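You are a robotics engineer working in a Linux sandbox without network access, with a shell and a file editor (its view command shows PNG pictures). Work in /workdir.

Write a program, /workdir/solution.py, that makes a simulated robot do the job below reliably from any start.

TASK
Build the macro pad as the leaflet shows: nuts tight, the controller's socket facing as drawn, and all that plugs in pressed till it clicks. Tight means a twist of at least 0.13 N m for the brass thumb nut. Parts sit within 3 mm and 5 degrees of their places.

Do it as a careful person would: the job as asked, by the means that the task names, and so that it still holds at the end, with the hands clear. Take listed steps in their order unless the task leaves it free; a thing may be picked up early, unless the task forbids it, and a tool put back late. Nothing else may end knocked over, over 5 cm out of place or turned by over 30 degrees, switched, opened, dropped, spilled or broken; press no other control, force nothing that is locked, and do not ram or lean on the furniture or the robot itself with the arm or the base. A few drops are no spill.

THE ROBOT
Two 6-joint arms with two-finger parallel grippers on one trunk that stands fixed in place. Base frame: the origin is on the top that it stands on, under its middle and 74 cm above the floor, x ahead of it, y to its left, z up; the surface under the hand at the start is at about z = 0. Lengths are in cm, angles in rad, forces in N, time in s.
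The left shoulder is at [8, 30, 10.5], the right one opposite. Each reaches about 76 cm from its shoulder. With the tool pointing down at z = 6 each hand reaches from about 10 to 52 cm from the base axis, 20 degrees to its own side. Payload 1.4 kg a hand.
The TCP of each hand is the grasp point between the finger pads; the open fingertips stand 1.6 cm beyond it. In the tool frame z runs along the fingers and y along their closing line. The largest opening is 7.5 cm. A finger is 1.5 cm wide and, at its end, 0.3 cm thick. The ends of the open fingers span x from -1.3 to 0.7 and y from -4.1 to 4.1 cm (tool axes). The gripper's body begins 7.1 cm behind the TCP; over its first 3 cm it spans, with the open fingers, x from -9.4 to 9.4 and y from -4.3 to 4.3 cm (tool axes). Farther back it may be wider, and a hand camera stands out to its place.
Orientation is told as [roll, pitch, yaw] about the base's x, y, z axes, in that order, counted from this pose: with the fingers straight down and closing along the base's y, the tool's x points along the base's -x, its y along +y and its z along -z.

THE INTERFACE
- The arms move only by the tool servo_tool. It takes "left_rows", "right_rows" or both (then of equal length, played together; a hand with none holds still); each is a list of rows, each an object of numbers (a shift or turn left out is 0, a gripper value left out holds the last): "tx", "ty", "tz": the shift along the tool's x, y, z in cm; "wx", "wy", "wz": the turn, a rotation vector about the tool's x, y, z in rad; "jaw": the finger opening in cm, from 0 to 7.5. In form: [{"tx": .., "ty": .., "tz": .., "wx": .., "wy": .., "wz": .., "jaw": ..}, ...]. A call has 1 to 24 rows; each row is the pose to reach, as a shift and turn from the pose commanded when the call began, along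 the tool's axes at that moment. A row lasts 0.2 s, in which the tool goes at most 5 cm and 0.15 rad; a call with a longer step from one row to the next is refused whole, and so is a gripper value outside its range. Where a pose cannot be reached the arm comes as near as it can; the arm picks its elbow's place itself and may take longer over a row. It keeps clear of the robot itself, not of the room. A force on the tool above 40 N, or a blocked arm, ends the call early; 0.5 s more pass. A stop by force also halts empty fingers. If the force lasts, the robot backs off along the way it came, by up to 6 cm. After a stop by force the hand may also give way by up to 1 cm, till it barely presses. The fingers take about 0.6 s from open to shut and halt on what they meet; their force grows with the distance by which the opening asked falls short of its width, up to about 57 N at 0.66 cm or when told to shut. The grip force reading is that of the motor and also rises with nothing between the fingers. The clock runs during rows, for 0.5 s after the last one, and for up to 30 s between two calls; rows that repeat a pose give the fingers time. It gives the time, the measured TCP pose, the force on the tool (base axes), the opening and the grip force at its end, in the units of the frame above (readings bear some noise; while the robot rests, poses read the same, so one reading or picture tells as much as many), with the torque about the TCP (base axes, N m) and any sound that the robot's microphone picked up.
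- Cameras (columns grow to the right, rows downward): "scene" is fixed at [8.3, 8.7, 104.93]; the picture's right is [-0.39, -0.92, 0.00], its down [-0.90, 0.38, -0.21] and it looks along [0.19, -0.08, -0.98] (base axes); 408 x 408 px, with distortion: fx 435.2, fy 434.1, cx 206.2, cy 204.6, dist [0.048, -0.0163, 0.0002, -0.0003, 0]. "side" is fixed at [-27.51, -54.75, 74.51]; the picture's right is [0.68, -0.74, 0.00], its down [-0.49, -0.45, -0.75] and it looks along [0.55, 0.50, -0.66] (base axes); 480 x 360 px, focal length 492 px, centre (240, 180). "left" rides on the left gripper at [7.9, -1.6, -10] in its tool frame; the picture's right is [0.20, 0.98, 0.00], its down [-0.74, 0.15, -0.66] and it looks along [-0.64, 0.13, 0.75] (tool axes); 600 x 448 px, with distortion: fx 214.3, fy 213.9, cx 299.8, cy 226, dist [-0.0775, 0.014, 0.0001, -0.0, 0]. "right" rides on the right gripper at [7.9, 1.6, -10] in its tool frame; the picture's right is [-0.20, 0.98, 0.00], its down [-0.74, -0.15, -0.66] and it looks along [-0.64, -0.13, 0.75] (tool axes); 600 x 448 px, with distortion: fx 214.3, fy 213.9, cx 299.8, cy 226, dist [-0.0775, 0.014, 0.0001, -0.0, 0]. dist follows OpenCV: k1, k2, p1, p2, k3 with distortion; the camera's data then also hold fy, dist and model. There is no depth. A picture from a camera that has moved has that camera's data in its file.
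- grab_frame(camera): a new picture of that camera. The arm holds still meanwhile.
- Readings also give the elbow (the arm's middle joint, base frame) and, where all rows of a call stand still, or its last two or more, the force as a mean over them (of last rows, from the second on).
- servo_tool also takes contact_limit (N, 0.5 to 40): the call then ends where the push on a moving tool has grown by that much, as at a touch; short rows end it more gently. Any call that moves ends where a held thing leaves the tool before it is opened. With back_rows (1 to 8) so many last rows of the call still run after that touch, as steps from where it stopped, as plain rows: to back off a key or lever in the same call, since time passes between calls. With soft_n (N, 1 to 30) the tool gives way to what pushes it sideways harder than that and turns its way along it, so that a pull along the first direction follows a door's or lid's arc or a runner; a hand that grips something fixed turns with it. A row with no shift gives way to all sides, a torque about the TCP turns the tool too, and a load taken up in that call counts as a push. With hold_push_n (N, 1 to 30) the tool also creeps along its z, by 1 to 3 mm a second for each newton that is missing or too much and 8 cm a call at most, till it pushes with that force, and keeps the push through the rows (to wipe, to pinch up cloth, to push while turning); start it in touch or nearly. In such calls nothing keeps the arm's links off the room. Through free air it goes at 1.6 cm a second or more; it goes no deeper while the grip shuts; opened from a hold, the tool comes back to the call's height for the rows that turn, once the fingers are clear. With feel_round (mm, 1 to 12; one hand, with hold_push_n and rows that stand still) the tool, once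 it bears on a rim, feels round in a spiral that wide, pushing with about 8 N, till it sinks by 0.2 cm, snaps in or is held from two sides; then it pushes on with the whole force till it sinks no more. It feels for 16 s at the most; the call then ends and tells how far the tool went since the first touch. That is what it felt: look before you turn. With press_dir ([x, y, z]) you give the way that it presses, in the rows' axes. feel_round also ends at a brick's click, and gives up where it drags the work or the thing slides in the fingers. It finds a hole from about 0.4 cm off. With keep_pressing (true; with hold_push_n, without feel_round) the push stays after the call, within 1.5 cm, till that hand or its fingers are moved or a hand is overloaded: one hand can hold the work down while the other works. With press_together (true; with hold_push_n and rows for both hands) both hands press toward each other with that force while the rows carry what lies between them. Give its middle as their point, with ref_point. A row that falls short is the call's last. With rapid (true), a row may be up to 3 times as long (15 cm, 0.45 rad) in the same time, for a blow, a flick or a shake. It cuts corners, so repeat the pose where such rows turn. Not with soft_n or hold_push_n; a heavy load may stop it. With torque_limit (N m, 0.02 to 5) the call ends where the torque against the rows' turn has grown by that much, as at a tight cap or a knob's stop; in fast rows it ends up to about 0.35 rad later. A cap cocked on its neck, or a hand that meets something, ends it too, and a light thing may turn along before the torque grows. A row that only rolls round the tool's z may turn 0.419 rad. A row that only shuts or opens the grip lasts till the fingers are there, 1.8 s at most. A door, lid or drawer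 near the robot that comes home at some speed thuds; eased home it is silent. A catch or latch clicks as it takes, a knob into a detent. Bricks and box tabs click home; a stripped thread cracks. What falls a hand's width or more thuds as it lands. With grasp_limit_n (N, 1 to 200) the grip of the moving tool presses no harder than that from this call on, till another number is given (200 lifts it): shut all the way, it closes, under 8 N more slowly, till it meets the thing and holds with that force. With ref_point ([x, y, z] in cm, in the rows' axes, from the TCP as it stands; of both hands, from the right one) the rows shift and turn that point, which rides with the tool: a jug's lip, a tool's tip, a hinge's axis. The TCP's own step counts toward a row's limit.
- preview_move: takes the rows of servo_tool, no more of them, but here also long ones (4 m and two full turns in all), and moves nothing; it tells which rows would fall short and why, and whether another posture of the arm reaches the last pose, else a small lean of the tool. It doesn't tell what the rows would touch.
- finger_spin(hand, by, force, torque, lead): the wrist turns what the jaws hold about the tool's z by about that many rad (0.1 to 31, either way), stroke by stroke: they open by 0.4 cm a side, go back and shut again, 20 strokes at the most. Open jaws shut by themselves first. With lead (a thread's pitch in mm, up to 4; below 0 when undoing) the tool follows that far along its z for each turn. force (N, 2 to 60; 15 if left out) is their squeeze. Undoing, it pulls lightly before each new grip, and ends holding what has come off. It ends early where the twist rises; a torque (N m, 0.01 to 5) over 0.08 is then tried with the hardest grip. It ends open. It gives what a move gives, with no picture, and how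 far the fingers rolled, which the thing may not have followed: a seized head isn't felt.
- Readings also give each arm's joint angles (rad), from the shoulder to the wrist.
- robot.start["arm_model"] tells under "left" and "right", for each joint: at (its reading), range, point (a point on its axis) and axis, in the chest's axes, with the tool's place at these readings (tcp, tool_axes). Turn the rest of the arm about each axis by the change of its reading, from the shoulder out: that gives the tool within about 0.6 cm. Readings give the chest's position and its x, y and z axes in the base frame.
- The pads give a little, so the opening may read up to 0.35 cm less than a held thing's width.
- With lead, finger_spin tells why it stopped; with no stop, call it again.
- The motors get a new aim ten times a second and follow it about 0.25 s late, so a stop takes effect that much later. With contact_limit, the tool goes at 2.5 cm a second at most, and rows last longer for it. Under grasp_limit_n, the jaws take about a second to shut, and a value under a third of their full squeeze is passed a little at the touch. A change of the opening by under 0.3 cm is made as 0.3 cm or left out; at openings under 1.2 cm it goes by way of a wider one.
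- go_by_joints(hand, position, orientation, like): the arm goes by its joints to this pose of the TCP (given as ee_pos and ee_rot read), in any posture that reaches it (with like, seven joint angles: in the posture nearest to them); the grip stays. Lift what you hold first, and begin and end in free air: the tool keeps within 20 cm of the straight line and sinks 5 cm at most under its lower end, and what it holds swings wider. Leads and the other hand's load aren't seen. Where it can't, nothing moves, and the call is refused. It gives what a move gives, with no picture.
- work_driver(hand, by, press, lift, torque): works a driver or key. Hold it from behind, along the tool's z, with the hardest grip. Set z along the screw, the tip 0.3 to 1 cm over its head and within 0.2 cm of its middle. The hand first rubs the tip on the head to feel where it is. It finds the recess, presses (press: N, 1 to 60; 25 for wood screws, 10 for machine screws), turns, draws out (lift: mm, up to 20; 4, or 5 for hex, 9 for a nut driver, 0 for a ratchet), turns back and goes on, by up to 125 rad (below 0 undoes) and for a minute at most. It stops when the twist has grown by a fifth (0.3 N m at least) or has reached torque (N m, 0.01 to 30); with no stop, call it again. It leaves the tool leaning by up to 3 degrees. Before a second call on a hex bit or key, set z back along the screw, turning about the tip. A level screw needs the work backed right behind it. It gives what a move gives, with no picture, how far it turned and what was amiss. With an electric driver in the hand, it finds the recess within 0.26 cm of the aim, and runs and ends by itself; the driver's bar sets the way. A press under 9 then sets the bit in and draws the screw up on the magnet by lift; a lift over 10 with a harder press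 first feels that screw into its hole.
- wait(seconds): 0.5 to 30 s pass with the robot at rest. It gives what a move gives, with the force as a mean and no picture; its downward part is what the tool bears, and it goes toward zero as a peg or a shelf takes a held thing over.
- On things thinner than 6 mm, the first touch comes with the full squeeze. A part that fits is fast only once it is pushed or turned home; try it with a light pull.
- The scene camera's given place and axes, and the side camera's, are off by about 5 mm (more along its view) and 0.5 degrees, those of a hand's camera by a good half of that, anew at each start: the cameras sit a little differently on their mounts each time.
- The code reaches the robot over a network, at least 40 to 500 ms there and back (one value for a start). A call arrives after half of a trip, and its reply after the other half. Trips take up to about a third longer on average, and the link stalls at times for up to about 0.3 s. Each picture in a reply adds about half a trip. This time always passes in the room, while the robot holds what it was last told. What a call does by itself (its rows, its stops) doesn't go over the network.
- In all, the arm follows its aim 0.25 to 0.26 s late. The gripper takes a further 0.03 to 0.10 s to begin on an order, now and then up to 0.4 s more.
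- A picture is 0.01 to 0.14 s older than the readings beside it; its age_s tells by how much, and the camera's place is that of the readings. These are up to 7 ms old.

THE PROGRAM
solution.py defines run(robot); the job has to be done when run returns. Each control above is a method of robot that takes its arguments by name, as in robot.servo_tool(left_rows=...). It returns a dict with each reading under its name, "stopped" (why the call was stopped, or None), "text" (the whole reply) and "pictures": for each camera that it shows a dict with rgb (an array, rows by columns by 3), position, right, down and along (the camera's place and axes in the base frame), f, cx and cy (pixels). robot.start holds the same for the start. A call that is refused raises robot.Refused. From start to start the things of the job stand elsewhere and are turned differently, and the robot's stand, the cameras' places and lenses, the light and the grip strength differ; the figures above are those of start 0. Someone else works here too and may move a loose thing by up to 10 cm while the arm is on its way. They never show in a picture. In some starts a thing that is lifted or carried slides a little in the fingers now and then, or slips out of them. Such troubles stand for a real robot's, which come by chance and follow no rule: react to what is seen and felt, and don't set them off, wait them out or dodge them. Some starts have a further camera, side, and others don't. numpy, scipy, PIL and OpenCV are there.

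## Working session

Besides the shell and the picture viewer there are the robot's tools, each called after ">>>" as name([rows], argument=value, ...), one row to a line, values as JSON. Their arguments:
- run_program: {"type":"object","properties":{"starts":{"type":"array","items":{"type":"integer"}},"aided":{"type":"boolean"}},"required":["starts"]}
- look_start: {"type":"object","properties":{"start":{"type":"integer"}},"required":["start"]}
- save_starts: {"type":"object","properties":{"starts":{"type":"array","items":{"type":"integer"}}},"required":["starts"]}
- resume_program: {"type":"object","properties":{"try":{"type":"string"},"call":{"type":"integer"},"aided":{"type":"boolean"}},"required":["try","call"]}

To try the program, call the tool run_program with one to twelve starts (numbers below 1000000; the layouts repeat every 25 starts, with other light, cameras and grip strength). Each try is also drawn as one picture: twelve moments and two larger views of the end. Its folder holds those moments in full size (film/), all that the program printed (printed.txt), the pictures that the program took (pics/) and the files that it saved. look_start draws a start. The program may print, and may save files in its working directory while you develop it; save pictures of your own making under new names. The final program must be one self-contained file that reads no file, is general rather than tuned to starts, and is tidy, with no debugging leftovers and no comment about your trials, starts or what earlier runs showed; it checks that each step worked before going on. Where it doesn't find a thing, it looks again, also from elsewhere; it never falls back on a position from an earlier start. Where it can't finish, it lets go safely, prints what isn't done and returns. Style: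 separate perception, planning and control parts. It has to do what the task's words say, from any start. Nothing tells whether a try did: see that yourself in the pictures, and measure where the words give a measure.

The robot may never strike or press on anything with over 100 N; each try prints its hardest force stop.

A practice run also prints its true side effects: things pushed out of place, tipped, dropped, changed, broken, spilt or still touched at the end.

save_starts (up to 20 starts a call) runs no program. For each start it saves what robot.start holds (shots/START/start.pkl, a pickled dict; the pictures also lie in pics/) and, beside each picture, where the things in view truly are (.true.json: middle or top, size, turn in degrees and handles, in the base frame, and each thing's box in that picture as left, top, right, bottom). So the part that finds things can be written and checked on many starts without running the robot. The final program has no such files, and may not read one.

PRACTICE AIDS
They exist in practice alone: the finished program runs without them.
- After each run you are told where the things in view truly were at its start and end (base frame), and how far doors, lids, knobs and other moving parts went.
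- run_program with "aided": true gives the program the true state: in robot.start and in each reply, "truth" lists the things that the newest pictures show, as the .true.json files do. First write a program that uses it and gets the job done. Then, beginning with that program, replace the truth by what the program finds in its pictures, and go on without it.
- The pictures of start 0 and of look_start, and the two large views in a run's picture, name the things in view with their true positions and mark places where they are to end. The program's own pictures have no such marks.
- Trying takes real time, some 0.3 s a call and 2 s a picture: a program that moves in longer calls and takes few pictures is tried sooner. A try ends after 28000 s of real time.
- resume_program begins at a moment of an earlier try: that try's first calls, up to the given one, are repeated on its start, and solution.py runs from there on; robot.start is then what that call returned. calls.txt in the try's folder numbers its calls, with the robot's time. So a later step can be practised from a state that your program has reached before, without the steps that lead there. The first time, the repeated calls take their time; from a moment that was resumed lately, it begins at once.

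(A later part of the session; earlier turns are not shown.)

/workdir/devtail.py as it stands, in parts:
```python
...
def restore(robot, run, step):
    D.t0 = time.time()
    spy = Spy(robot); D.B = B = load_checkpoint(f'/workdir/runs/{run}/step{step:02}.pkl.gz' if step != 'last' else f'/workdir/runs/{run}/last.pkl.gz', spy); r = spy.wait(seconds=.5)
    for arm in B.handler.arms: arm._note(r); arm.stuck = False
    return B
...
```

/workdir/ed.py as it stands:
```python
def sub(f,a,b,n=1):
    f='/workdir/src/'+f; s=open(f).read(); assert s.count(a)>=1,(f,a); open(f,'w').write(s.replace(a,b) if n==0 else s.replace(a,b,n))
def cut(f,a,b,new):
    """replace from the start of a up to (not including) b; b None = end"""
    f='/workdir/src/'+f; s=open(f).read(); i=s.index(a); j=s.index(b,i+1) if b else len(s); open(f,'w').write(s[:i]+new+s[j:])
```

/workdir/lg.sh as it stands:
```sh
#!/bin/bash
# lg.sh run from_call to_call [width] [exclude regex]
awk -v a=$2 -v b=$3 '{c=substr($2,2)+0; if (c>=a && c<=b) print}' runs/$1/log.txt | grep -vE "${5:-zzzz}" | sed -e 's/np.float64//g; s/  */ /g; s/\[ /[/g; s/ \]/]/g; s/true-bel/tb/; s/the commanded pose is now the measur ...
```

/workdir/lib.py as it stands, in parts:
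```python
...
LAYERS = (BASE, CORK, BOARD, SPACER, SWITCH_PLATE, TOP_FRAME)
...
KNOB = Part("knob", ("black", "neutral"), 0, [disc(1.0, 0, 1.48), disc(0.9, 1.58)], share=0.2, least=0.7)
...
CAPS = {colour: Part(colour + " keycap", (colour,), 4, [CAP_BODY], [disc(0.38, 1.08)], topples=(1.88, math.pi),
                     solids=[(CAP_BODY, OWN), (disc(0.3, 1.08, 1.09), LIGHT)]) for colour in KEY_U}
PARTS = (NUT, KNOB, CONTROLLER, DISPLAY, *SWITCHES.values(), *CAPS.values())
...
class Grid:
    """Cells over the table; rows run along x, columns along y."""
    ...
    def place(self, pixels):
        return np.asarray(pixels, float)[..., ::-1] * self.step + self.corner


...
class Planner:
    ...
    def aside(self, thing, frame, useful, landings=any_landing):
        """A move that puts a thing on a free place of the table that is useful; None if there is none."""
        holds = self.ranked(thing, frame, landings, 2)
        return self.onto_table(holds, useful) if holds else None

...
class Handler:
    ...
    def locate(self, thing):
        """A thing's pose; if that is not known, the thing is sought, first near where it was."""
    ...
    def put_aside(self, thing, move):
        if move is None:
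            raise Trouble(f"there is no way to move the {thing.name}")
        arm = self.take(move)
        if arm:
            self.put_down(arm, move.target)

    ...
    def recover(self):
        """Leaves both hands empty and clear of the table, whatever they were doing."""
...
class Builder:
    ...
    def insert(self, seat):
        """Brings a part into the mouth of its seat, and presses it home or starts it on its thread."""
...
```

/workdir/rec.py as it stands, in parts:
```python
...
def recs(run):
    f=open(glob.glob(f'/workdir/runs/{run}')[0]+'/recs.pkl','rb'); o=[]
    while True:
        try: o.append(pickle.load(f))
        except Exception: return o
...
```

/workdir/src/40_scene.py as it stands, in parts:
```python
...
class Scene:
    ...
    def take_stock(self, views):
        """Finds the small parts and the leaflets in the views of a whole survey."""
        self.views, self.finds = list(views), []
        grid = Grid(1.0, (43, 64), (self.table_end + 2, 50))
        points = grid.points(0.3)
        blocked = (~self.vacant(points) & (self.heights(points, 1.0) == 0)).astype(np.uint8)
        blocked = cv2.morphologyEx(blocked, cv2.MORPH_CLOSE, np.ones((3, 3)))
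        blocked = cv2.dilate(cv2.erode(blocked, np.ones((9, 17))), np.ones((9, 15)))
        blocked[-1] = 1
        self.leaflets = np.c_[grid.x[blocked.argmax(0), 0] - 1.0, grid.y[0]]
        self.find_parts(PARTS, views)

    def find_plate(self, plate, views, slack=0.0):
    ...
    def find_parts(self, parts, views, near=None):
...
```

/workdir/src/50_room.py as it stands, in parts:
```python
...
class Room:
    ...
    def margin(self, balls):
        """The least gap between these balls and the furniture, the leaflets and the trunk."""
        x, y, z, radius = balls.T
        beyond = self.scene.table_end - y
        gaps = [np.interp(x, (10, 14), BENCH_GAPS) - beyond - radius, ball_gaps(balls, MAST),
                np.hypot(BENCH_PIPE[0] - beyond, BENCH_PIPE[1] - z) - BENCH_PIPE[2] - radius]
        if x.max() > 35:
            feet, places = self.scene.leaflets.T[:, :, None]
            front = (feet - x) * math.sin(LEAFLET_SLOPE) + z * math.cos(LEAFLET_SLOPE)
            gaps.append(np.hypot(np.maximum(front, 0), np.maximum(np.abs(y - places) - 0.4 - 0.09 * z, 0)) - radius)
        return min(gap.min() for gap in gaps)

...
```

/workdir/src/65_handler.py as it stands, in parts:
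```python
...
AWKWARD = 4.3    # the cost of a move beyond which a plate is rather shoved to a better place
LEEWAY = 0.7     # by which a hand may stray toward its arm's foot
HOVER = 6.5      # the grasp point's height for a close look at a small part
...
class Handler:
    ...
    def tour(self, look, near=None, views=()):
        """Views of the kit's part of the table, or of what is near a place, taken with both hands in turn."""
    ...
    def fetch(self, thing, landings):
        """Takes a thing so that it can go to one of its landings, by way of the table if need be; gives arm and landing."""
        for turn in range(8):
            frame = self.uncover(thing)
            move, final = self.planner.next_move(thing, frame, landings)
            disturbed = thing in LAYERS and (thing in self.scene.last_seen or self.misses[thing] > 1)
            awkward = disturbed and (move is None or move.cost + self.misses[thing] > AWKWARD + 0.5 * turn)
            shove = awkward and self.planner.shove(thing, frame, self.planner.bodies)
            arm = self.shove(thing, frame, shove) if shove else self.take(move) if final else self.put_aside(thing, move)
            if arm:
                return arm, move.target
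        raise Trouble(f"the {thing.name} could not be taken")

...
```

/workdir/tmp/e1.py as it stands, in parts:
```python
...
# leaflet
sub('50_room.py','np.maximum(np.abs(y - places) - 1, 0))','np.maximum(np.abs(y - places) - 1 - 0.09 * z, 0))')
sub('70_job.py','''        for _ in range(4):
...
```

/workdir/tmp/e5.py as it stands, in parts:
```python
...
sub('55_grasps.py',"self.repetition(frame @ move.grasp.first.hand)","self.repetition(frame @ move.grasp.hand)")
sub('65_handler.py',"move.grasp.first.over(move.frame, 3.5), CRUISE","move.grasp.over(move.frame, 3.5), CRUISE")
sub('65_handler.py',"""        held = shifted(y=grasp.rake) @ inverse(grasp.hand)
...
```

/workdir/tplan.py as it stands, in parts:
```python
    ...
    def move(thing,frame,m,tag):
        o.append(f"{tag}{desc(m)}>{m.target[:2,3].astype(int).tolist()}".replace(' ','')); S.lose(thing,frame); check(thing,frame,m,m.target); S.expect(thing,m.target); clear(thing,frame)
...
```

```bash
cd /workdir && cat src/34_atlas.py; sed -n 1,205p src/25_kit.py | grep -n -E "Seat|SEAT|class |rim|drop" | head -40; ./lg.sh 062_start55 532 580 330 | cut -c1-330 | head -30
```

```text
# ================================================================ perception: the arms' errors

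TIE_HEIGHT = 1.0
VIEW_NOISE = np.array([0.04] * 3 + [0.0025] * 3)      # what the arm's model leaves open in any one view


def tie_points(views):
    """Corners that two views both show: (view, other view, pixels in the one, pixels in the other)."""
    grid, half, reach = Grid(0.2, (-4, 50), (-90, 50)), 10, 18
    points, maps = grid.points(TIE_HEIGHT), []
    for view in views:
        pixels = view.project(points)
        clear = view.shows(pixels, 3) & (view.sharpness(points) > 3.5)
        flat = np.clip(sample(view.rgb, pixels), 0, 255).astype(np.uint8) * clear[..., None]
        clear = cv2.erode(clear.astype(np.uint8), np.ones((2 * half + 1,) * 2), borderValue=0)
        strength = sum(cv2.cornerMinEigenVal(np.ascontiguousarray(flat[..., c]), 7) for c in range(3)) * clear
        peaks = np.argwhere((strength == cv2.dilate(strength, np.ones((15, 15)))) & (strength > 1.5e-3))
        maps.append((flat, clear, peaks))
        view.forget()
    ties = []
    for i, j in itertools.combinations(range(len(views)), 2):
        (flat, _, peaks), (other, clear, _), pairs = maps[i], maps[j], []
        for row, column in peaks[clear[tuple(peaks.T)] > 0]:
            top, left = max(row - half - reach, 0), max(column - half - reach, 0)
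            patch = flat[row - half:row + half + 1, column - half:column + half + 1]
            score = cv2.matchTemplate(other[top:row + half + reach + 1, left:column + half + reach + 1],
                                      patch, cv2.TM_CCOEFF_NORMED)
            _, best, _, at = cv2.minMaxLoc(score)
            if best > 0.7 and cv2.circle(score, at, 6, -1, -1).max() < best - 0.08:
                pairs.append([(column, row), (left + at[0] + half, top + at[1] + half)])
        if pairs:
            places = np.insert(grid.place(pairs), 2, TIE_HEIGHT, -1)
            ties.append((views[i], views[j], views[i].project(places[:, 0]), views[j].project(places[:, 1])))
    return ties


class Landmark:
    """A plate that stays where it is while views are taken of it."""

    def __init__(self, frame, rest_heights=()):
        self.frame, self.rest_heights, self.sightings = frame, rest_heights, []


class Atlas:
    """Finds the arms' errors, and the landmarks' poses with them, from what the views agree on."""

    def __init__(self, bodies):
        self.bodies, self.views, self.landmarks = bodies, [], []
        self.size = len(Body.SPREAD)

    def _span(self, view):
        first = self.bodies.index(view.body) * self.size
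        return slice(first, first + self.size)

    def _step(self, curvature, slope):
        """Adds what is known of the errors beforehand, and moves them to where all agrees best."""
        count = len(self.bodies) * self.size
        firmness = np.tile(Body.SPREAD ** -2, len(self.bodies))
        curvature[np.arange(count), np.arange(count)] += firmness
        slope[:count] += firmness * np.concatenate([body.errors for body in self.bodies])
        for index, body in enumerate(self.bodies):      # straight ahead of an arm, its readings are out by millimetres only
            span, ahead = slice(index * self.size, (index + 1) * self.size), np.r_[body.chain.foot + [34, 0], 12]
            effect = (adjoint(shifted(*-ahead)) @ body.error_twists(tool_pose(ahead)))[:3]
            curvature[span, span] += effect.T @ effect / 0.5 ** 2
            slope[span] += effect.T @ (body.hand(tool_pose(ahead))[:3, 3] - ahead) / 0.5 ** 2
        step = -np.linalg.solve(curvature, slope)
        for body, change in zip(self.bodies, step[:count].reshape(-1, self.size)):
            body.errors += change
        for view in self.views:
            view.update()
        return step[count:]

    def settle_ties(self, ties):
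        """A first calibration, to a few millimetres."""
        count = len(self.bodies) * self.size
        for scale in (2.0, 1.2, 0.8, 0.5, 0.35, 0.25, 0.2):
            twists = {id(view): view.body.error_twists(view.reading) for view in self.views}
            curvature, slope = np.zeros((count, count)), np.zeros(count)
            for first, second, *pixels in ties:
                gap, parallax, effect = 0, 0, np.zeros((len(pixels[0]), 2, count))
                for view, seen, sign in zip((first, second), pixels, (1, -1)):
                    spot = view.on_plane(seen, TIE_HEIGHT)
                    lean = (spot - view.camera[:3, 3])[:, :2] / (TIE_HEIGHT - view.camera[2, 3])
                    twist = twists[id(view)]
                    moved = twist[:3] + np.cross(twist[3:].T, spot[:, None]).transpose(0, 2, 1)
                    effect[:, :, self._span(view)] += sign * (moved[:, :2] - lean[:, :, None] * moved[:, 2:])
                    gap, parallax = gap + sign * spot[:, :2], parallax + sign * lean
                firm = np.linalg.inv(scale ** 2 * np.eye(2) + 0.6 ** 2 * parallax[:, :, None] * parallax[:, None])
                firm /= 1 + np.einsum("ni,nij,nj->n", gap, firm, gap)[:, None, None]
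                curvature += np.einsum("nia,nib->ab", effect, firm @ effect, optimize=True)
                slope += np.einsum("nia,nij,nj->a", effect, firm, gap)
            self._step(curvature, slope)

    def settle(self, rounds=3):
        """The fine calibration, from the plates' outlines."""
        count = len(self.bodies) * self.size
        total = count + 6 * len(self.landmarks)
        twists = {id(view): view.body.error_twists(view.reading) for view in self.views}
        for _ in range(rounds):
            curvature, slope = np.zeros((total, total)), np.zeros(total)
            for index, mark in enumerate(self.landmarks):
                own = slice(count + 6 * index, count + 6 * index + 6)
                into_mark = adjoint(inverse(mark.frame))
                for sighting in mark.sightings:
                    firm, pull = sighting.linearised(mark.frame)
                    span, effect = self._span(sighting.view), -into_mark @ twists[id(sighting.view)]
                    curvature[own, own] += firm
                    curvature[own, span] += firm @ effect
                    curvature[span, own] += effect.T @ firm
                    curvature[span, span] += effect.T @ firm @ effect
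                    slope[own] += pull
                    slope[span] += effect.T @ pull
                firm, pull = resting(mark.frame, mark.rest_heights)
                curvature[own, own] += firm
                slope[own] += pull
            for mark, step in zip(self.landmarks, self._step(curvature, slope).reshape(-1, 6)):
                mark.frame = mark.frame @ twisted(step)


def resting(frame, heights):
    """Curvature and slope that draw a plate that is nearly level to the nearest height at which it can rest."""
    gap = np.zeros(6)
    spread = np.array([3.0, 3.0, 3.0, 0.5, 0.5, 0.5])
    if len(heights) and tilt_of(frame) < 0.06:
        lean = frame[:3, :3].T @ UP
        gap[2:5] = min((frame[2, 3] - height for height in heights), key=abs), lean[1], -lean[0]
        spread[2:5] = 0.03, 0.004, 0.002
    firm = np.diag(1 / (spread ** 2 + gap ** 2))
    return firm, firm @ gap


31:def rim_samples(u, v, half_u, half_v, corner, inward=False):
56:class Plate:
72:        rims = [rim_samples(0, 0, HALF_LENGTH, HALF_WIDTH, 0.6)]
73:        rims += [rim_samples(u, 0, half_u, half_v, 0, True) for u, half_u, half_v in windows]
74:        rims += [rim_samples(u, 0, 0.3, 0.3, 0.3, True) for u in (-POST_U, POST_U) if holed]
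75:        samples = np.vstack(rims)
80:        """Points on the rims; for each, the way off the plate in the picture, its flank's width and its vagueness."""
117:class Part:
120:    def __init__(self, name, shades, turns, body, trim=(), share=0.4, least=0.55, solids=(), topples=()):
126:        self.trim = trim                           # solids on the body that have another colour
149:class Toppled(Part):
183:class Seat:
186:    def __init__(self, part, layer, u, height, rim, mouth):
189:        self.rim = rim                           # how much higher the part stands if it misses the seat
190:        self.drop = rim - mouth                  # how far it sinks from there once it has found it
193:NUT_SEATS = [Seat(NUT, BASE, u, 2.05, 1.15, 0.53) for u in (-POST_U, POST_U)]
194:PLUG_SEATS = ([Seat(CONTROLLER, BOARD, CONTROLLER_U, 1.25, 0.5, 0.14), Seat(DISPLAY, BOARD, CONTROLLER_U, 2.05, 0.38, 0.16)]
195:              + [Seat(SWITCHES[colour], SWITCH_PLATE, u, 1.25, 0.5, 0.14) for colour, u in KEY_U.items()]
196:              + [Seat(CAPS[colour], SWITCH_PLATE, u, 2.42, 0.33, 0.13) for colour, u in KEY_U.items()]
197:              + [Seat(KNOB, BOARD, KNOB_U, 2.2, 1.05, 0.1)])
1059.9 c532 seek False 14 [0.06 -0.13 0.45] [-0.01 0.03 0.46] [0.01 0.03 0.46] [-0.12 -0.03 0.45] [0.05 -0.05 0.45] [0.03 -0.03 0.45] [0. 0.09 0.46] [0.33 0.05 0.45] [0.23 0.05 0.49] [-0.2 0.04 0.47] [-0.11 -0.02 0.46] [0.04 0.11 0.44] [-0.14 -0.05 0.45] [0. -0.18 0.44]
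1059.9 c532 TROUBLE the controller does not go into its seat [    'insert']
1059.9 c532 held [15.25 4.78 1.54] y-102 t0.5 tb [-0.05 -0.07 0.16] dy0 tilt1 w0.86 gf53.8 F[-0.1, -0.1, 4.3]
1059.9 c532 put controller [24. 5. 0.] y-102 t0.0
1070.4 c539 put [24.11 4.92 0.] y-102 t0.0 tb [-0.01 0.08 3.2] dy-0 tilt1
1070.4 c539 take controller [24.11 4.92 0.] y-102 t0.0 right cost 0.3 yaw 90 at [0. 0. 2.36] pitch 0 fit=True touch=True
1072.8 c541 confirm [-0.2 0.06 0. 0. 0. -0.71] tb [-0.11 -0.1 0.] dy-0 tilt0 ['er 0.94']
1081.6 c547 shut w1.76 tips 0.28 moved -0.02
1081.6 c547 closed w1.76 gf14.7 F[0.7, 0.5, 1.1] [0.06 0.08 0.07 -0.2 -0. 0.09]
1095.8 c558 shut w0.9 tips 0.91 moved 0.01
1095.8 c558 closed w0.9 gf29.3 F[1.2, 0.3, 2.7] [0.09 0.03 -0.11 -0.19 -0.11 -0.23]
1097.7 c560 in hand ok 18/19 [0.13 0.03 0.01 0. -0. -0.] tb [-0.01 -0.04 -0.04] dy-1 tilt0
1097.7 c560 taken w0.9 gf28.5 F[0.0, -0.6, -1.5] held [-0.03 -0.05 -0.11 0. -0. 0.] tb [-0.01 -0.04 -0.05] dy-1 tilt0
1101.4 c562 in hand ok 15/19 [0.02 -0. 0. -0. -0. 0.] tb [-0.15 -0.04 -0.05] dy0 tilt0
1101.4 c562 pad 205/223 good=True [-0.03 0.07 -0.14 -0.15]
1107.8 c567 in hand ok 13/18 [-0. -0.01 -0. -0. -0. 0.] tb [-0.19 -0.07 -0.04] dy0 tilt0
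1107.8 c567 pad 196/218 good=True [-0.01 0.07 -0.18 -0.18]
1107.8 c567 rim [-0.22 0.37 0.5] held moved [-0.1 -0.03 0.18] w0.9 gf29.3 F[-0.3, 1.6, 4.0] tb [-0.29 -0.03 0.13] dy0 tilt0 yaw 90 True err [0.12 0.17]
1110.9 c568 seek True 1 [0.06 0.05 0.13]
1114.4 c570 ! ['heard: snap']
1117.2 c572 home True [0.06 0.06 -0.05] w0.9 gf29.0 F[-0.3, -2.2, 4.7] tb [-0.13 -0.01 0.18] dy0 tilt1
1120.3 c574 ===== 13 plug in the display (real 2134 s, cpu 39)
1120.3 c574 take display [44.23 -34.81 0.] y61 t0.0 right cost 0.5 yaw 180 at [0. 0. 1.98] pitch 0 fit=True touch=False
1124.7 c576 confirm [0.08 -0.14 0. 0. 0. 1.13] tb [-0.09 0.11 0.01] dy0 tilt0 ['ay 0.95']
```

```bash
cd /workdir && cat rec.py | head -50; grep -n "def tb\|def truth\|tb" devtail.py | head -20
```

```text
from lib import *
from dev import *
np.set_printoptions(suppress=True,linewidth=200,precision=2)
NAMED={t.name:t for t in LAYERS+PARTS}; NAMED.update({f'{p.name}#{i}': t for p in PARTS for i, t in enumerate(p.toppled)})
def recs(run):
    f=open(glob.glob(f'/workdir/runs/{run}')[0]+'/recs.pkl','rb'); o=[]
    while True:
        try: o.append(pickle.load(f))
        except Exception: return o
def start(s): return pickle.load(open(f'/workdir/shots/{s%25}/start.pkl','rb'))
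def views_of(run, s, calibrated=True):
    """Views of a dev run, rebuilt from its pictures and records"""
    d=glob.glob(f'/workdir/runs/{run}')[0]; R=recs(run); S=start(s)
    fs=sorted((f[:-4] for f in glob.glob(d+'/pics/*.png') if not f.split('/')[-1].startswith('000')),key=lambda f:int(f.split('/')[-1].split('_')[0]))
    B={k:Body(k,S) for k in ('left','right')}; out=[]
    class Lazy:
        def __len__(s): return min(len(R),len(fs))
        def __getitem__(s,i):
            if i>=len(s): raise IndexError
            r=R[i]; b=Body(r['side'],S); b.errors=r['errors']; b.mount=r['mount']; assert fs[i].endswith(r['side'])
            v=View(loadpic(fs[i]),b,r['reading'],r['opening'],r['balls'],r['table']); v.rec=r; v.file=fs[i]; return v
    return Lazy()
```

```bash
cd /workdir && cat devtail.py | head -120; cat > tmp/t8.py <<'EOF'
import sys; sys.path.insert(0,'/workdir')
from rec import *
R=recs('062_start55')
print(R[0].keys())
for r in R:
    if r.get('call') in (447,453,475,497,518,567):
        print(r['call'], [ (t) for t in r['truth'] if 'controller' in str(t)[:200] or 'circuit' in str(t)[:100] or 'base' in str(t)[:60]])
EOF
python3 tmp/t8.py | cut -c1-1500
```

```text
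# ------------------------------------------------ development wrappers (not part of the final program)
import pickle, time, traceback, os, json, gzip, copy
np.set_printoptions(suppress=True, linewidth=200, precision=2, floatmode='maxprec')
OPT = dict(limit=1e9, stop_on_trouble=False, last_step=None, resume=None)
#OPTIONS
class D: quiet = False; preview = ''; t0 = time.time(); t = 0; calls = 0; truth = []; reply = {}; log = open('log.txt', 'w', buffering=1); step = 0; B = None; recs = open('recs.pkl', 'wb')
class Enough(BaseException): pass
def P(*a): print(f"{D.t:6.1f} c{D.calls}", *a, file=D.log)
def deg(t): return t * [1, 1, 1, 57.3, 57.3, 57.3]
def show(f): return f"{f[:3,3]} y{np.degrees(yaw_of(f)):.0f} t{np.degrees(tilt_of(f)):.1f}"
TN = {'base': 'macro pad base', 'circuit board': 'green circuit board', 'spacer': 'white spacer', 'switch plate': 'macro pad switch plate', 'top frame': 'orange top frame', 'controller': 'blue controller board'}
def true_of(thing, near):
    n = TN.get(thing.name, thing.name.replace(' switch', ' key switch'))
    c = [t for t in D.truth if n in t['name']]
    if not c: return 'true ?'
    t = min(c, key=lambda t: norm(np.array(t['centre']) - near[:3, 3]))
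    mid = (thing.corners[:, 2].min() * (thing in LAYERS) + max(thing.relief(np.zeros(3), 20), 1.5 * ('switch' in thing.name and thing not in LAYERS), 1.2 * (thing is CONTROLLER))) / 2
    d = np.array(t['centre']) - carry(near, [0, 0, mid])
    return f"true-bel {d} dy{wrapped(t['yaw'] - np.degrees(yaw_of(near)), 360 / (thing.turns or 3600)):.0f} tilt{t['tilt']}"
NAMED = {t.name: t for t in LAYERS + PARTS}
NAMED.update({f'{p.name}#{i}': t for p in PARTS for i, t in enumerate(p.toppled)}); KEYS = {t: k for k, t in NAMED.items()}
class Pk(pickle.Pickler):
    def persistent_id(self, o):
        if isinstance(o, (Plate, Part)): return KEYS[o]
        if isinstance(o, Spy): return 'robot'
    def reducer_override(self, o):
        if isinstance(o, View):
            d = {k: v for k, v in vars(o).items() if k not in ('rgb', 'tones', 'clearance')}
            if 'raw' in d and all(o is not v for v in D.B.scene.views[-1:]): d['ground'] = o.ground; d.pop('raw'); d.pop('free')
            return View.__new__, (View,), d
        return NotImplemented
def checkpoint(name):
    with gzip.open(name + '.pkl.gz', 'wb', 1) as f: Pk(f).dump(D.B)
def load_checkpoint(path, robot):
    class U(pickle.Unpickler):
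        def persistent_load(self, k): return robot if k == 'robot' else NAMED[k]
        def find_class(self, m, n): return globals()[n] if n.split('.')[0] in globals() and isinstance(globals().get(n), type) else super().find_class(m, n)
    return U(gzip.open(path)).load()
class Spy:
    def __init__(s, r): s.r, s.start, s.Refused = r, r.start, r.Refused
    def __getattr__(s, name):
        def call(**k):
            if time.time() - D.t0 > OPT['limit'] or os.path.exists('/workdir/tmp/stop'): raise Enough()
            r = getattr(s.r, name)(**k); D.calls += 1; D.t = r.get('t', D.t); D.truth = r.get('truth') or D.truth
            if name == 'preview_move':
                D.preview = r['text'][:150]
                if 'every row' not in r['text'] and not D.quiet: P('   preview', r['text'])
            elif name != 'grab_frame':
                D.reply = r; x = [l for l in r['text'].split('\n') if l and not l.startswith(('left_', 'right_', 'left joints', 'right joints', 'chest', 't:', 'stops so far'))]
                if x: P('   !', x)
            return r
        return call
def wrap(owner, name):
    def deco(f):
        old = owner[name] if isinstance(owner, dict) else getattr(owner, name)
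        new = lambda *a, **k: f(old, *a, **k); new.__name__ = name
        owner.__setitem__(name, new) if isinstance(owner, dict) else setattr(owner, name, new)
    return deco
G = globals()
def feel(arm): return f"w{arm.opening} gf{D.reply.get(arm.side+'_finger_force')} F{D.reply.get(arm.side+'_contact_force')}"
@wrap(Trouble, '__init__')
def _(old, self, *a):
    old(self, *a); P('TROUBLE', *a, [f.name for f in traceback.extract_stack() if f.name not in ('_', '<lambda>', 'run')][-5:])
    for arm in D.B.handler.arms:
        if arm.thing: P('   held', show(arm.hand @ arm.held), true_of(arm.thing, arm.hand @ arm.held), feel(arm))
        elif arm.grasp: P('   fingers', show(arm.hand), feel(arm))
    if OPT['stop_on_trouble']: raise Enough()
@wrap(Arm, 'look')
def _(old, arm):
    v = old(arm); S = D.B.scene
    pickle.dump(dict(call=D.calls, side=arm.side, reading=arm.reading, opening=arm.opening, errors=arm.body.errors.copy(), mount=arm.body.mount, balls=v.robot_balls, table=v.table,
                     thing=arm.thing and KEYS[arm.thing], held=arm.held, top=S.top and S.top.name, pad=S.pad if S.top in S.marks else None, truth=D.truth, step=D.step,
                     where=[f.name for f in traceback.extract_stack() if f.name not in ('_', '<lambda>', 'look')][-1]), D.recs); D.recs.flush()
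    return v
@wrap(Handler, 'tour')
def _(old, *a, **k):
    v = old(*a, **k); P('tour', len(v), 'views'); return v
@wrap(Scene, 'take_stock')
def _(old, S, views):
    old(S, views); P('table', S.table_end, round(S.kit_end), 'leaflet', S.leaflets[S.leaflets[:, 1] < S.kit_end, 0].min())
    P('plates', *[f"{p.name[:4]} {show(m.frame)} n{len(m.sightings)};" for p, m in S.marks.items()])
    P('finds', *[f"{f.part.name} {f.score:.2f} {f.frame[:2,3].round(0)};" for f in S.finds])
@wrap(Scene, 'search')
def _(old, S, thing, views, near):
    old(S, thing, views, near); f = S.whereabouts(thing); P('search', KEYS[S.finds_of(thing)[0].part] if S.finds_of(thing) else thing.name, len(views), 'views:', None if f is None else show(f) + ' ' + true_of(thing, f))
@wrap(Scene, 'confirm')
def _(old, S, thing, frame, view):
    f = old(S, thing, frame, view)
    P('  confirm', 'NO ' + true_of(thing, frame) if f is None else f"{deg(twist_of(inverse(frame) @ f))} {true_of(thing, f)}", [f'{KEYS[x.part][-2:]} {x.score:.2f}' for x in S.finds if x.part.whole is thing.whole]); return f
@wrap(Handler, 'take')
def _(old, H, m):
    thing, frame = m.thing, m.frame; g = m.grasp; P('take', KEYS[thing], show(frame), m.body.side, f"cost {m.cost:.1f} yaw {np.degrees(g.yaw):.0f} at {g.hand[:3,3]} pitch {np.degrees(math.acos(min(-g.hand[2,2],1))):.0f} fit={g.fitting} touch={g.touching}")
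    arm = old(H, m)
    if arm: P('  taken', feel(arm), 'held', deg(twist_of(g.hand @ arm.held)), true_of(thing, arm.hand @ arm.held))
    return arm
@wrap(Handler, 'put_down')
def _(old, H, arm, place):
    t = arm.thing; P('put', t.name, show(place)); old(H, arm, place); f = H.scene.last_seen[t.whole]; P('  put', show(f), true_of(t, f))
@wrap(Handler, 'shove')
def _(old, H, plate, frame, s):
    P('SHOVE', plate.name, show(frame), round(s.cost, 1), s.body.side, [h[:3, 3] for h in s.hands], s.drag); old(H, plate, frame, s); P('  shoved', true_of(plate, frame))
@wrap(Arm, 'swing')
def _(old, arm, hand):
    P('SWING', show(arm.hand)); old(arm, hand); P('  swung', arm.miss(hand))
@wrap(Fit, '__init__')
def _(old, f, *a):
    old(f, *a); D.fit = f
@wrap(G, 'in_hand')
def _(old, view, thing, guess):
    r = old(view, thing, guess); f = D.fit; P('  in hand', 'ok' if r is not None else 'NO', f"{f.agreeing}/{f.shown}", deg(twist_of(view.hand) * 0 + np.r_[view.hand[:3, :3].T @ (f.frame - guess)[:3, 3], view.hand[:3, :3].T @ turn_vector(f.frame @ inverse(guess))]), true_of(thing, guess if r is None else r)); return r
@wrap(Scene, 'pad_in')
def _(old, S, view):
    was = S.pad; r = old(S, view); f = D.fit; P('  pad', f"{f.agreeing}/{f.shown} good={f.good}", 'NO' if r[0] is None else deg(twist_of(inverse(was) @ r[0]))[[0, 1, 2, 5]]); return r
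@wrap(Scene, 'note_laid')
def _(old, S, plate, frame, pad, view):
    r = old(S, plate, frame, pad, view); f = D.fit; P('  laid', r, f"{f.agreeing}/{f.shown}", deg(twist_of(inverse(frame) @ f.frame)), true_of(plate, frame)); return r
@wrap(Builder, 'thread')
def _(old, B, arm, target, across):
    r = old(B, arm, target, across); P('  thread', r is not None, across, deg(twist_of(inverse(B.scene.pad @ target) @ arm.hand @ arm.held)), feel(arm)); return r
dict_keys(['call', 'side', 'reading', 'opening', 'errors', 'mount', 'balls', 'table', 'thing', 'held', 'top', 'pad', 'truth', 'step', 'where'])
447 [{'name': 'macro pad base', 'centre': [14.2, -1.1, 1.6], 'size': [20.0, 5.6, 3.2], 'yaw': 78.0, 'tilt': 0, 'foot_top_z': [0.0, 3.2]}, {'name': 'green circuit board', 'centre': [14.2, -1.1, 2.1], 'size': [20.0, 5.6, 2.1], 'yaw': -102.0, 'tilt': 0, 'foot_top_z': [1.1, 3.2]}, {'name': 'blue controller board', 'centre': [15.9, 4.4, 5.6], 'size': [1.8, 3.5, 1.2], 'yaw': -103.0, 'tilt': 1, 'foot_top_z': [5.0, 6.2]}]
453 [{'name': 'macro pad base', 'centre': [14.2, -1.1, 1.6], 'size': [20.0, 5.6, 3.2], 'yaw': 78.0, 'tilt': 0, 'foot_top_z': [0.0, 3.2]}, {'name': 'green circuit board', 'centre': [14.2, -1.1, 2.1], 'size': [20.0, 5.6, 2.1], 'yaw': -102.0, 'tilt': 0, 'foot_top_z': [1.1, 3.2]}, {'name': 'blue controller board', 'centre': [15.6, 4.8, 2.3], 'size': [1.8, 3.5, 1.2], 'yaw': -102.0, 'tilt': 0, 'foot_top_z': [1.7, 2.9]}]
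475 [{'name': 'macro pad base', 'centre': [14.2, -1.1, 1.6], 'size': [20.0, 5.6, 3.2], 'yaw': 78.0, 'tilt': 0, 'foot_top_z': [0.0, 3.2]}, {'name': 'green circuit board', 'centre': [14.2, -1.1, 2.1], 'size': [20.0, 5.6, 2.1], 'yaw': -102.0, 'tilt': 0, 'foot_top_z': [1.1, 3.2]}, {'name': 'blue controller board', 'centre': [15.1, 4.9, 2.3], 'size': [1.8, 3.5, 1.2], 'yaw': -100.0, 'tilt': 0, 'foot_top_z': [1.7, 2.9]}]
497 [{'name': 'macro pad base', 'centre': [14.2, -1.1, 1.6], 'size': [20.0, 5.6, 3.2], 'yaw': 78.0, 'tilt': 0, 'foot_top_z': [0.0, 3.2]}, {'name': 'green circuit board', 'centre': [14.2, -1.1, 2.1], 'size': [20.0, 5.6, 2.1], 'yaw': -102.0, 'tilt': 0, 'foot_top_z': [1.1, 3.2]}, {'name': 'blue controller board', 'centre': [15.6, 4.8, 2.3], 'size': [1.8, 3.5, 1.2], 'yaw': -104.0, 'tilt': 0, 'foot_top_z': [1.7, 2.9]}]
518 [{'name': 'macro pad base', 'centre': [14.2, -1.1, 1.6], 'size': [20.0, 5.6, 3.2], 'yaw': 78.0, 'tilt': 0, 'foot_top_z': [0.0, 3.2]}, {'name': 'green circuit board', 'centre': [14.2, -1.1, 2.1], 'size': [20.0, 5.6, 2.1], 'yaw': -102.0, 'tilt': 0, 'foot_top_z': [1.1, 3.2]}, {'name': 'blue controller board', 'centre': [15.1, 4.9, 2.3], 'size': [1.8, 3.5, 1.2], 'yaw': -102.0, 'tilt': 0, 'foot_top_z': [1.8, 2.9]}]
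567 [{'name': 'macro pad base', 'centre': [14.2, -1.1, 1.6], 'size': [20.0, 5.6, 3.2], 'yaw': 78.0, 'tilt': 0, 'foot_top_z': [0.0, 3.2]}, {'name': 'green circuit board', 'centre': [14.2, -1.1, 2.1], 'size': [20.0, 5.6, 2.1], 'yaw': -102.0, 'tilt': 0, 'foot_top_z': [1.1, 3.2]}, {'name': 'blue controller board', 'centre': [15.7, 4.8, 2.3], 'size': [1.8, 3.5, 1.2], 'yaw': -102.0, 'tilt': 0, 'foot_top_z': [1.8, 2.9]}]
```

```bash
cd /workdir && cat tmp/exp13.py mkexp.sh mkdev.sh; sed -n 120,200p devtail.py; python3 - <<'EOF'
from ed import *
sub('40_scene.py','''        self.views, self.finds = list(views), []
        grid = Grid(1.0, (43, 64), (self.table_end + 2, 50))
''','''        self.views, self.finds = list(views), []
        self.find_leaflets()
        self.find_parts(PARTS, views)

    def find_leaflets(self):
        """They stand at the table's far side, where no view shows a wide stretch of it."""
        grid = Grid(1.0, (43, 64), (self.table_end + 2, 50))
''')
sub('40_scene.py','''grid.y[0]]
        self.find_parts(PARTS, views)
''','''grid.y[0]]
''')
sub('50_room.py','np.abs(y - places) - 0.4 - 0.09 * z','np.abs(y - places) - 0.2 - 0.09 * z')
sub('65_handler.py','''            disturbed = thing in LAYERS and''','''            if move is None and thing in PARTS:      # more views may show more room round it
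                self.tour(self.look, frame)
                self.scene.find_leaflets()
            disturbed = thing in LAYERS and''')
EOF
./build.sh; python3 tmp/t7.py | tail -14
```

```text
def run(robot):
    spy = Spy(robot); D.B = B = load_checkpoint('/workdir/runs/062_start76/step01.pkl.gz', spy); r = spy.wait(seconds=.5)
    for arm in B.handler.arms: arm._note(r); arm.stuck = False
    H = B.handler; arm = H.right
    R = [];f = open('/workdir/runs/062_start76/recs.pkl','rb')
    while True:
        try: R.append(pickle.load(f))
        except Exception: break
    R = {r['call']: r for r in R}
    def report(tag):
        for k in range(2):
            v = arm.look(); b = find_blobs(v, 'green'); b = b[(b[:,0] > 45) & (b[:,1] > -19)]
            j = np.array(D.reply['right_joint angles'])[JOINTS]
            print(tag, k, show(arm.reading), 'q', j, 'q0', arm.body.chain.solve(arm.body._origin() @ arm.reading, True), 'fk', (arm.body.chain.forward(j)[0] - arm.reading)[:3, 3], 'cap', b[:1, :2], D.reply['right_contact_force'])
            r = spy.wait(seconds=1.0); arm._note(r)
    H.travel(arm, arm.body.hand(R[685]['reading']))
    report('685')
    for c in (641, 643, 658, 784, 694, 696):
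        hand = arm.body.hand(R[c]['reading'])
        try:
            arm.follow([H.room.above(arm.body, hand, CRUISE, 3.0), hand])
        except Trouble as t: print(t)
        report(str(c))
#!/bin/bash
# ./mkexp.sh < code  (code defines run(robot), with all of prog's names)
cd /workdir; ./build.sh || exit 1; d=/workdir/snap/$(date +%H%M%S); mkdir -p $d
(cat lib.py devtail.py; cat) > $d/prog.py
echo "import sys; sys.path.insert(0,'$d')
from prog import run" > solution.py; rm -f tmp/stop; cd tmp; python3 -c "import sys; sys.path.insert(0,'..'); import solution"
#!/bin/bash
# ./mkdev.sh "limit=600, stop_on_trouble=True"
cd /workdir; ./build.sh || exit 1; d=/workdir/snap/$(date +%H%M%S); mkdir -p $d
(cat lib.py; sed "s|^#OPTIONS|OPT.update($1)|" devtail.py) > $d/prog.py
echo "import sys; sys.path.insert(0,'$d')
from prog import run" > solution.py; rm -f tmp/stop tmp/fails; cd tmp; python3 -c "import sys; sys.path.insert(0,'..'); import solution"
    r = old(B, arm, target, across); P('  thread', r is not None, across, deg(twist_of(inverse(B.scene.pad @ target) @ arm.hand @ arm.held)), feel(arm)); return r
@wrap(Fitter, 'touch_rim')
def _(old, F, across, yaw):
    h = F.arm.held; r = old(F, across, yaw); P('  rim', F.offset(), 'held moved', (F.arm.held - h)[:3, 3], feel(F.arm), true_of(F.seat.part, F.arm.hand @ F.arm.held), f"yaw {np.degrees(wrapped(hand_yaw(F.arm.hand) - yaw_of(F.pad))):.0f}", r, "err", np.array(F.errors)); return r
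@wrap(Handler, 'permits')
def _(old, H, m):
    D.quiet = True; r = old(H, m); D.quiet = False; g = m.grasp; P('  permits', r, m.body.side, f"cost {m.cost:.1f} yaw {np.degrees(g.yaw):.0f} lean {g.way[:2]} z {g.hand[2,3]:.1f}", '' if r else D.preview); return r
@wrap(Handler, 'shut')
def _(old, H, arm, thing):
    z = arm.hand[2, 3]; old(H, arm, thing)
    if thing in PARTS: P(f'  shut w{arm.opening} tips {arm.hand[2, 3] - FINGERTIP:.2f} moved {arm.hand[2, 3] - z:.2f}')
@wrap(Fitter, 'seek')
def _(old, F, search, hops):
    D.hops = []; D.F = F; r = old(F, search, hops); D.F = None; P('  seek', r, len(D.hops), *D.hops); return r
@wrap(Arm, 'nudge')
def _(old, arm, s, **k):
    old(arm, s, **k)
    if getattr(D, 'F', None): D.hops.append(D.F.offset())
    elif arm.thing in LAYERS and len(s) > 20: P('  wiggle', deg(twist_of(inverse(D.B.scene.pad @ shifted(z=POST_TOP + arm.thing.thickness)) @ arm.hand @ arm.held)), feel(arm))
@wrap(Handler, 'close_on')
def _(old, H, arm, thing, frame, grasp, rise):
    r = old(H, arm, thing, frame, grasp, rise)
    if thing in PARTS: P('  closed', feel(arm), deg(twist_of(inverse(frame @ grasp.hand) @ arm.hand)))
    return r
@wrap(Fitter, 'work_in')
def _(old, F):
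    c = D.calls; old(F)
    if D.calls > c: D.hops.append(f'W{F.offset()[2]:.2f}')
@wrap(Fitter, 'press')
def _(old, F):
    old(F); r = F.clicked(); P('  home' if F.arm.thing else '  TOP', r, F.offset(), feel(F.arm), true_of(F.seat.part, F.arm.hand @ F.arm.held)); return r
@wrap(Arm, 'twirl')
def _(old, arm, place, yaw, jaw, step, **k):
    y = hand_yaw(arm.hand); r = old(arm, place, yaw, jaw, step, **k)
    if k != {'rapid': True}:
        n = sorted((t for t in D.truth if 'nut' in t['name']), key=lambda t: norm(np.array(t['centre']) - place))[:1]
        P('  twirl', r, k.get('torque_limit'), f"{wrapped(hand_yaw(arm.hand) - y):.2f}", arm.hand[:3, 3] - place, feel(arm), 'Tz', D.reply[arm.side + '_torque'][2], [(t['centre'][2], t['yaw']) for t in n])
    return r
def failed():
    open('/workdir/tmp/fails', 'a').write('x')
    if os.path.getsize('/workdir/tmp/fails') >= OPT.get('most_fails', 99): open('/workdir/tmp/stop', 'w')
def run(robot):
    spy = Spy(robot); first = 0
    try:
        if OPT['resume']:
            D.B = B = load_checkpoint(OPT['resume'], spy); first = int(OPT['resume'].split('step')[-1][:2]); r = spy.wait(seconds=.5)
            for arm in B.handler.arms: arm._note(r); arm.stuck = False
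        else: D.B = B = Builder(spy)
        for D.step, (name, step, args) in list(enumerate(B.steps()))[first:]:
            P(f"===== {D.step} {name} (real {time.time() - D.t0:.0f} s, cpu {time.process_time():.0f})")
            if D.step in OPT.get('skip', ()): continue
            if D.step: checkpoint(f'step{D.step:02}')
            if B.attempt(step, args): 
                P('GAVE UP'); print('gave up', name); failed()
                if D.step < 8 or not OPT.get('go_on'): break
            if D.step == OPT['last_step']: break
        else: P('DONE'); print('done')
        B.attempt(B.withdraw, ())
    except Enough: P('ENOUGH'); checkpoint('last')
    except Exception: P('EXCEPTION', traceback.format_exc()); print('exception'); failed(); checkpoint('last')
    P(f"end real {time.time() - D.t0:.0f} s")
def restore(robot, run, step):
    D.t0 = time.time()
    spy = Spy(robot); D.B = B = load_checkpoint(f'/workdir/runs/{run}/step{step:02}.pkl.gz' if step != 'last' else f'/workdir/runs/{run}/last.pkl.gz', spy); r = spy.wait(seconds=.5)
    for arm in B.handler.arms: arm._note(r); arm.stuck = False
    return B
setattr(Handler,'<lambda>',Handler.permits)
[ 50.93 -65.22   0.  ] y-1 t0.0
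-0.28 15 [-0.81, -0.22] margin -0.28 17 18 [50.6, -63.6, 1.1, 0.6] head 1.71 slack 0.25
-0.32 0 [-0.84, -0.0] margin -0.32 17 18 [51.0, -63.6, 1.1, 0.6] head 1.71 slack 0.7
-0.64 -15 [-0.59, 0.16] margin -0.64 21 18 [51.9, -63.6, 3.1, 0.8] head 3.67 slack 0.35
-0.69 -15 [-0.81, 0.22] margin -0.69 21 18 [51.6, -63.6, 3.2, 0.8] head 1.71 slack 0.88
-0.75 -30 [-0.73, 0.42] margin -0.75 19 18 [51.1, -63.2, 2.2, 0.8] head 1.71 slack 1.07
-0.8 -45 [-0.6, 0.6] margin -0.8 19 18 [51.6, -63.3, 2.2, 0.8] head 1.71 slack 1.07
-0.8 -30 [-0.53, 0.31] margin -0.8 25 18 [52.3, -63.6, 5.1, 1.2] head 3.67 slack 0.45
-0.84 -45 [-0.43, 0.43] margin -0.84 25 18 [52.7, -64.0, 5.1, 1.2] head 3.67 slack 0.41
-1.03 -60 [-0.42, 0.73] margin -1.03 23 18 [51.9, -62.6, 3.8, 1.2] head 1.71 slack 0.78
-1.11 -60 [-0.31, 0.53] margin -1.11 23 18 [52.1, -62.9, 4.1, 1.2] head 3.67 slack 0.22
-1.24 -75 [-0.22, 0.81] margin -1.24 27 18 [52.5, -62.1, 5.2, 1.5] head 1.71 slack 0.5
knob (np.float64(11.336578733025432), 'right', array([-0.81, -0.22,  1.  ]), False) 0.36156511306762695
green keycap (np.float64(3.506619816148951), 'right', array([-0.42, -0.  ,  1.  ]), False) 0.382627010345459
```

```bash
cd /workdir && cat > tmp/exp14.py <<'EOF'
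def run(robot):
    B = restore(robot, '062_start76', 1); H = B.handler; S = B.scene; Pl = B.planner
    print(S.leaflets[5:14].tolist())
    for part in (KNOB, CAPS['green']):
        f = H.locate(part)
        if part is KNOB:
            H.tour(H.look, f); S.find_leaflets(); print(S.leaflets[5:14].tolist())
        for k in range(3):
            try:
                H.recover(); f = H.locate(part)
                if abs(f[0, 3]) < 42: break
                m = Pl.aside(part, f, lambda place: 18 < place[0, 3] < 38)
                print(part.name, m and m.cost)
                H.put_aside(part, m)
            except Trouble as t: print(t)
EOF
./mkexp.sh < tmp/exp14.py
```

```text
(no output)
```

>>> run_program(starts=[76], aided=true)

```text
start 76: the program ran to its end; ended at 70 s after 55 calls; force stops 0; side effects: none; picture: runs/064_start76/film.png
truly, at the start (base frame, cm): macro pad base middle [24.2, -38.0, 1.6], turned -90.0 degrees; cork sheet middle [39.6, -38.0, 1.3], turned -90.0 degrees; green circuit board middle [9.4, -57.4, 1.7], turned -27.0 degrees; white spacer middle [39.1, -61.6, 1.3], turned -88.0 degrees; macro pad switch plate middle [22.8, -13.6, 1.4], turned -89.0 degrees; orange top frame middle [39.6, -14.5, 1.4], turned -90.0 degrees; brass thumb nut middle [30.1, -34.1, 0.7], turned -126.0 degrees; brass thumb nut middle [31.0, -17.6, 0.7], turned 25.0 degrees; blue controller board middle [5.6, -52.1, 0.6], turned 99.0 degrees; small display middle [30.5, -63.3, 0.5], turned -53.0 degrees; red key switch middle [28.7, -21.8, 0.8], turned -55.0 degrees; yellow key switch middle [33.4, -42.1, 0.8], turned 131.0 degrees; green key switch middle [17.6, -40.5, 0.8], turned -159.0 degrees; blue key switch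 middle [24.0, -61.4, 0.8], turned 139.0 degrees; red keycap middle [15.6, -10.4, 0.6], turned -38.0 degrees; yellow keycap middle [31.6, -28.7, 0.6], turned 50.0 degrees
truly, at the end (base frame, cm): macro pad base middle [24.2, -38.0, 1.6], turned -90.0 degrees; cork sheet middle [39.6, -38.0, 1.3], turned -90.0 degrees; green circuit board middle [9.4, -57.4, 1.7], turned -27.0 degrees; white spacer middle [39.1, -61.6, 1.3], turned -88.0 degrees; macro pad switch plate middle [22.8, -13.6, 1.4], turned -89.0 degrees; orange top frame middle [39.6, -14.5, 1.4], turned -90.0 degrees; brass thumb nut middle [30.1, -34.1, 0.7], turned -126.0 degrees; brass thumb nut middle [31.0, -17.6, 0.7], turned 25.0 degrees; blue controller board middle [5.6, -52.1, 0.6], turned 99.0 degrees; small display middle [30.5, -63.3, 0.5], turned -53.0 degrees; red key switch middle [28.7, -21.8, 0.8], turned -55.0 degrees; yellow key switch middle [33.4, -42.1, 0.8], turned 131.0 degrees; green key switch middle [17.6, -40.5, 0.8], turned -159.0 degrees; blue key switch middle [24.0, -61.4, 0.8], turned 139.0 degrees; red keycap middle [15.6, -10.4, 0.6], turned -38.0 degrees; yellow keycap middle [31.6, -28.7, 0.6], turned 50.0 degrees
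[[62.0, -68.0], [62.0, -67.0], [62.0, -66.0], [62.0, -65.0], [57.0, -64.0], [50.0, -63.0], [50.0, -62.0], [50.0, -61.0], [50.0, -60.0]]
[[62.0, -68.0], [62.0, -67.0], [62.0, -66.0], [62.0, -65.0], [57.0, -64.0], [54.0, -63.0], [51.0, -62.0], [50.0, -61.0], [50.0, -60.0]]
knob 2.981133161724931
green keycap 3.959964641209094
```

```bash
cd /workdir && cut -c1-260 runs/064_start76/log.txt | head -50
```

```text
  14.1 c7 tour 2 views
  14.1 c7 take knob [ 50.68 -65.61   0.  ] y-3 t0.0 right cost 3.0 yaw 15 at [-0.6  -0.16  1.88] pitch 40 fit=False touch=False
  20.0 c9   confirm [-0.1   0.34  0.    0.    0.   -0.  ] true ? ['ob 0.95', 'ob 0.74']
  31.0 c21   shut w1.88 tips 0.06 moved 0.04
  31.0 c21   closed w1.88 gf47.0 F[0.5, 0.0, 0.2] [ 0.16  0.05  0.21 -0.17  0.13  0.24]
  32.8 c23   in hand ok 14/16 [-0.    0.03 -0.01 -0.   -0.    0.  ] true ?
  32.8 c23   taken w1.88 gf47.1 F[2.0, -2.4, -0.2] held [-0.02  0.03  0.27  0.   -0.   -0.  ] true ?
  32.8 c23 put knob [ 32. -51.   0.] y-3 t0.0
  42.7 c30   put [ 32.16 -51.03   0.  ] y-3 t0.0 true ?
  42.7 c30 take green keycap [ 55.63 -14.74   0.  ] y96 t0.0 right cost 4.0 yaw -90 at [-0.    0.37  1.96] pitch 23 fit=False touch=False
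  47.0 c32   confirm NO true ? []
  48.0 c34   confirm [-0.12 -0.3   0.    0.    0.    0.54] true ? ['ap 0.96']
  58.2 c46   shut w1.67 tips 0.30 moved -0.02
  58.2 c46   closed w1.67 gf52.7 F[0.6, -0.5, 1.3] [ 0.01  0.03  0.1  -0.25  0.05  0.12]
  59.8 c48   in hand ok 20/20 [ 0.05  0.01 -0.01 -0.    0.    0.  ] true ?
  59.8 c48   taken w1.67 gf52.6 F[-5.0, -1.7, -1.1] held [ 0.01  0.07  0.09  0.   -0.   -0.  ] true ?
  59.8 c48 put green keycap [ 32. -13.   0.] y96 t0.0
  69.6 c55   put [ 32.04 -13.04   0.  ] y96 t0.0 true ?
  69.6 c55 search green keycap 1 views: [ 31.86 -13.07   0.  ] y5 t0.0 true ?
```

```bash
cd /workdir && python3 - <<'EOF'
from ed import *
sub('65_handler.py','''            if move is None and thing in PARTS:      # more views may show more room round it
                self.tour(self.look, frame)
                self.scene.find_leaflets()
''','''            if thing in PARTS and turn == 0 and (move is None or move.cost > RISKY):
                self.tour(self.look, frame)
                self.scene.find_leaflets()
                continue
''')
sub('65_handler.py','''LEEWAY = 0.7 ''','''RISKY = 7.0      # that beyond which more views are first taken round a small part, as they may show more room
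LEEWAY = 0.7 ''')
EOF
./mkdev.sh "limit=3700, most_fails=7"; rm -rf src_old9; cp -r src src_old9
```

```text
(no output)
```

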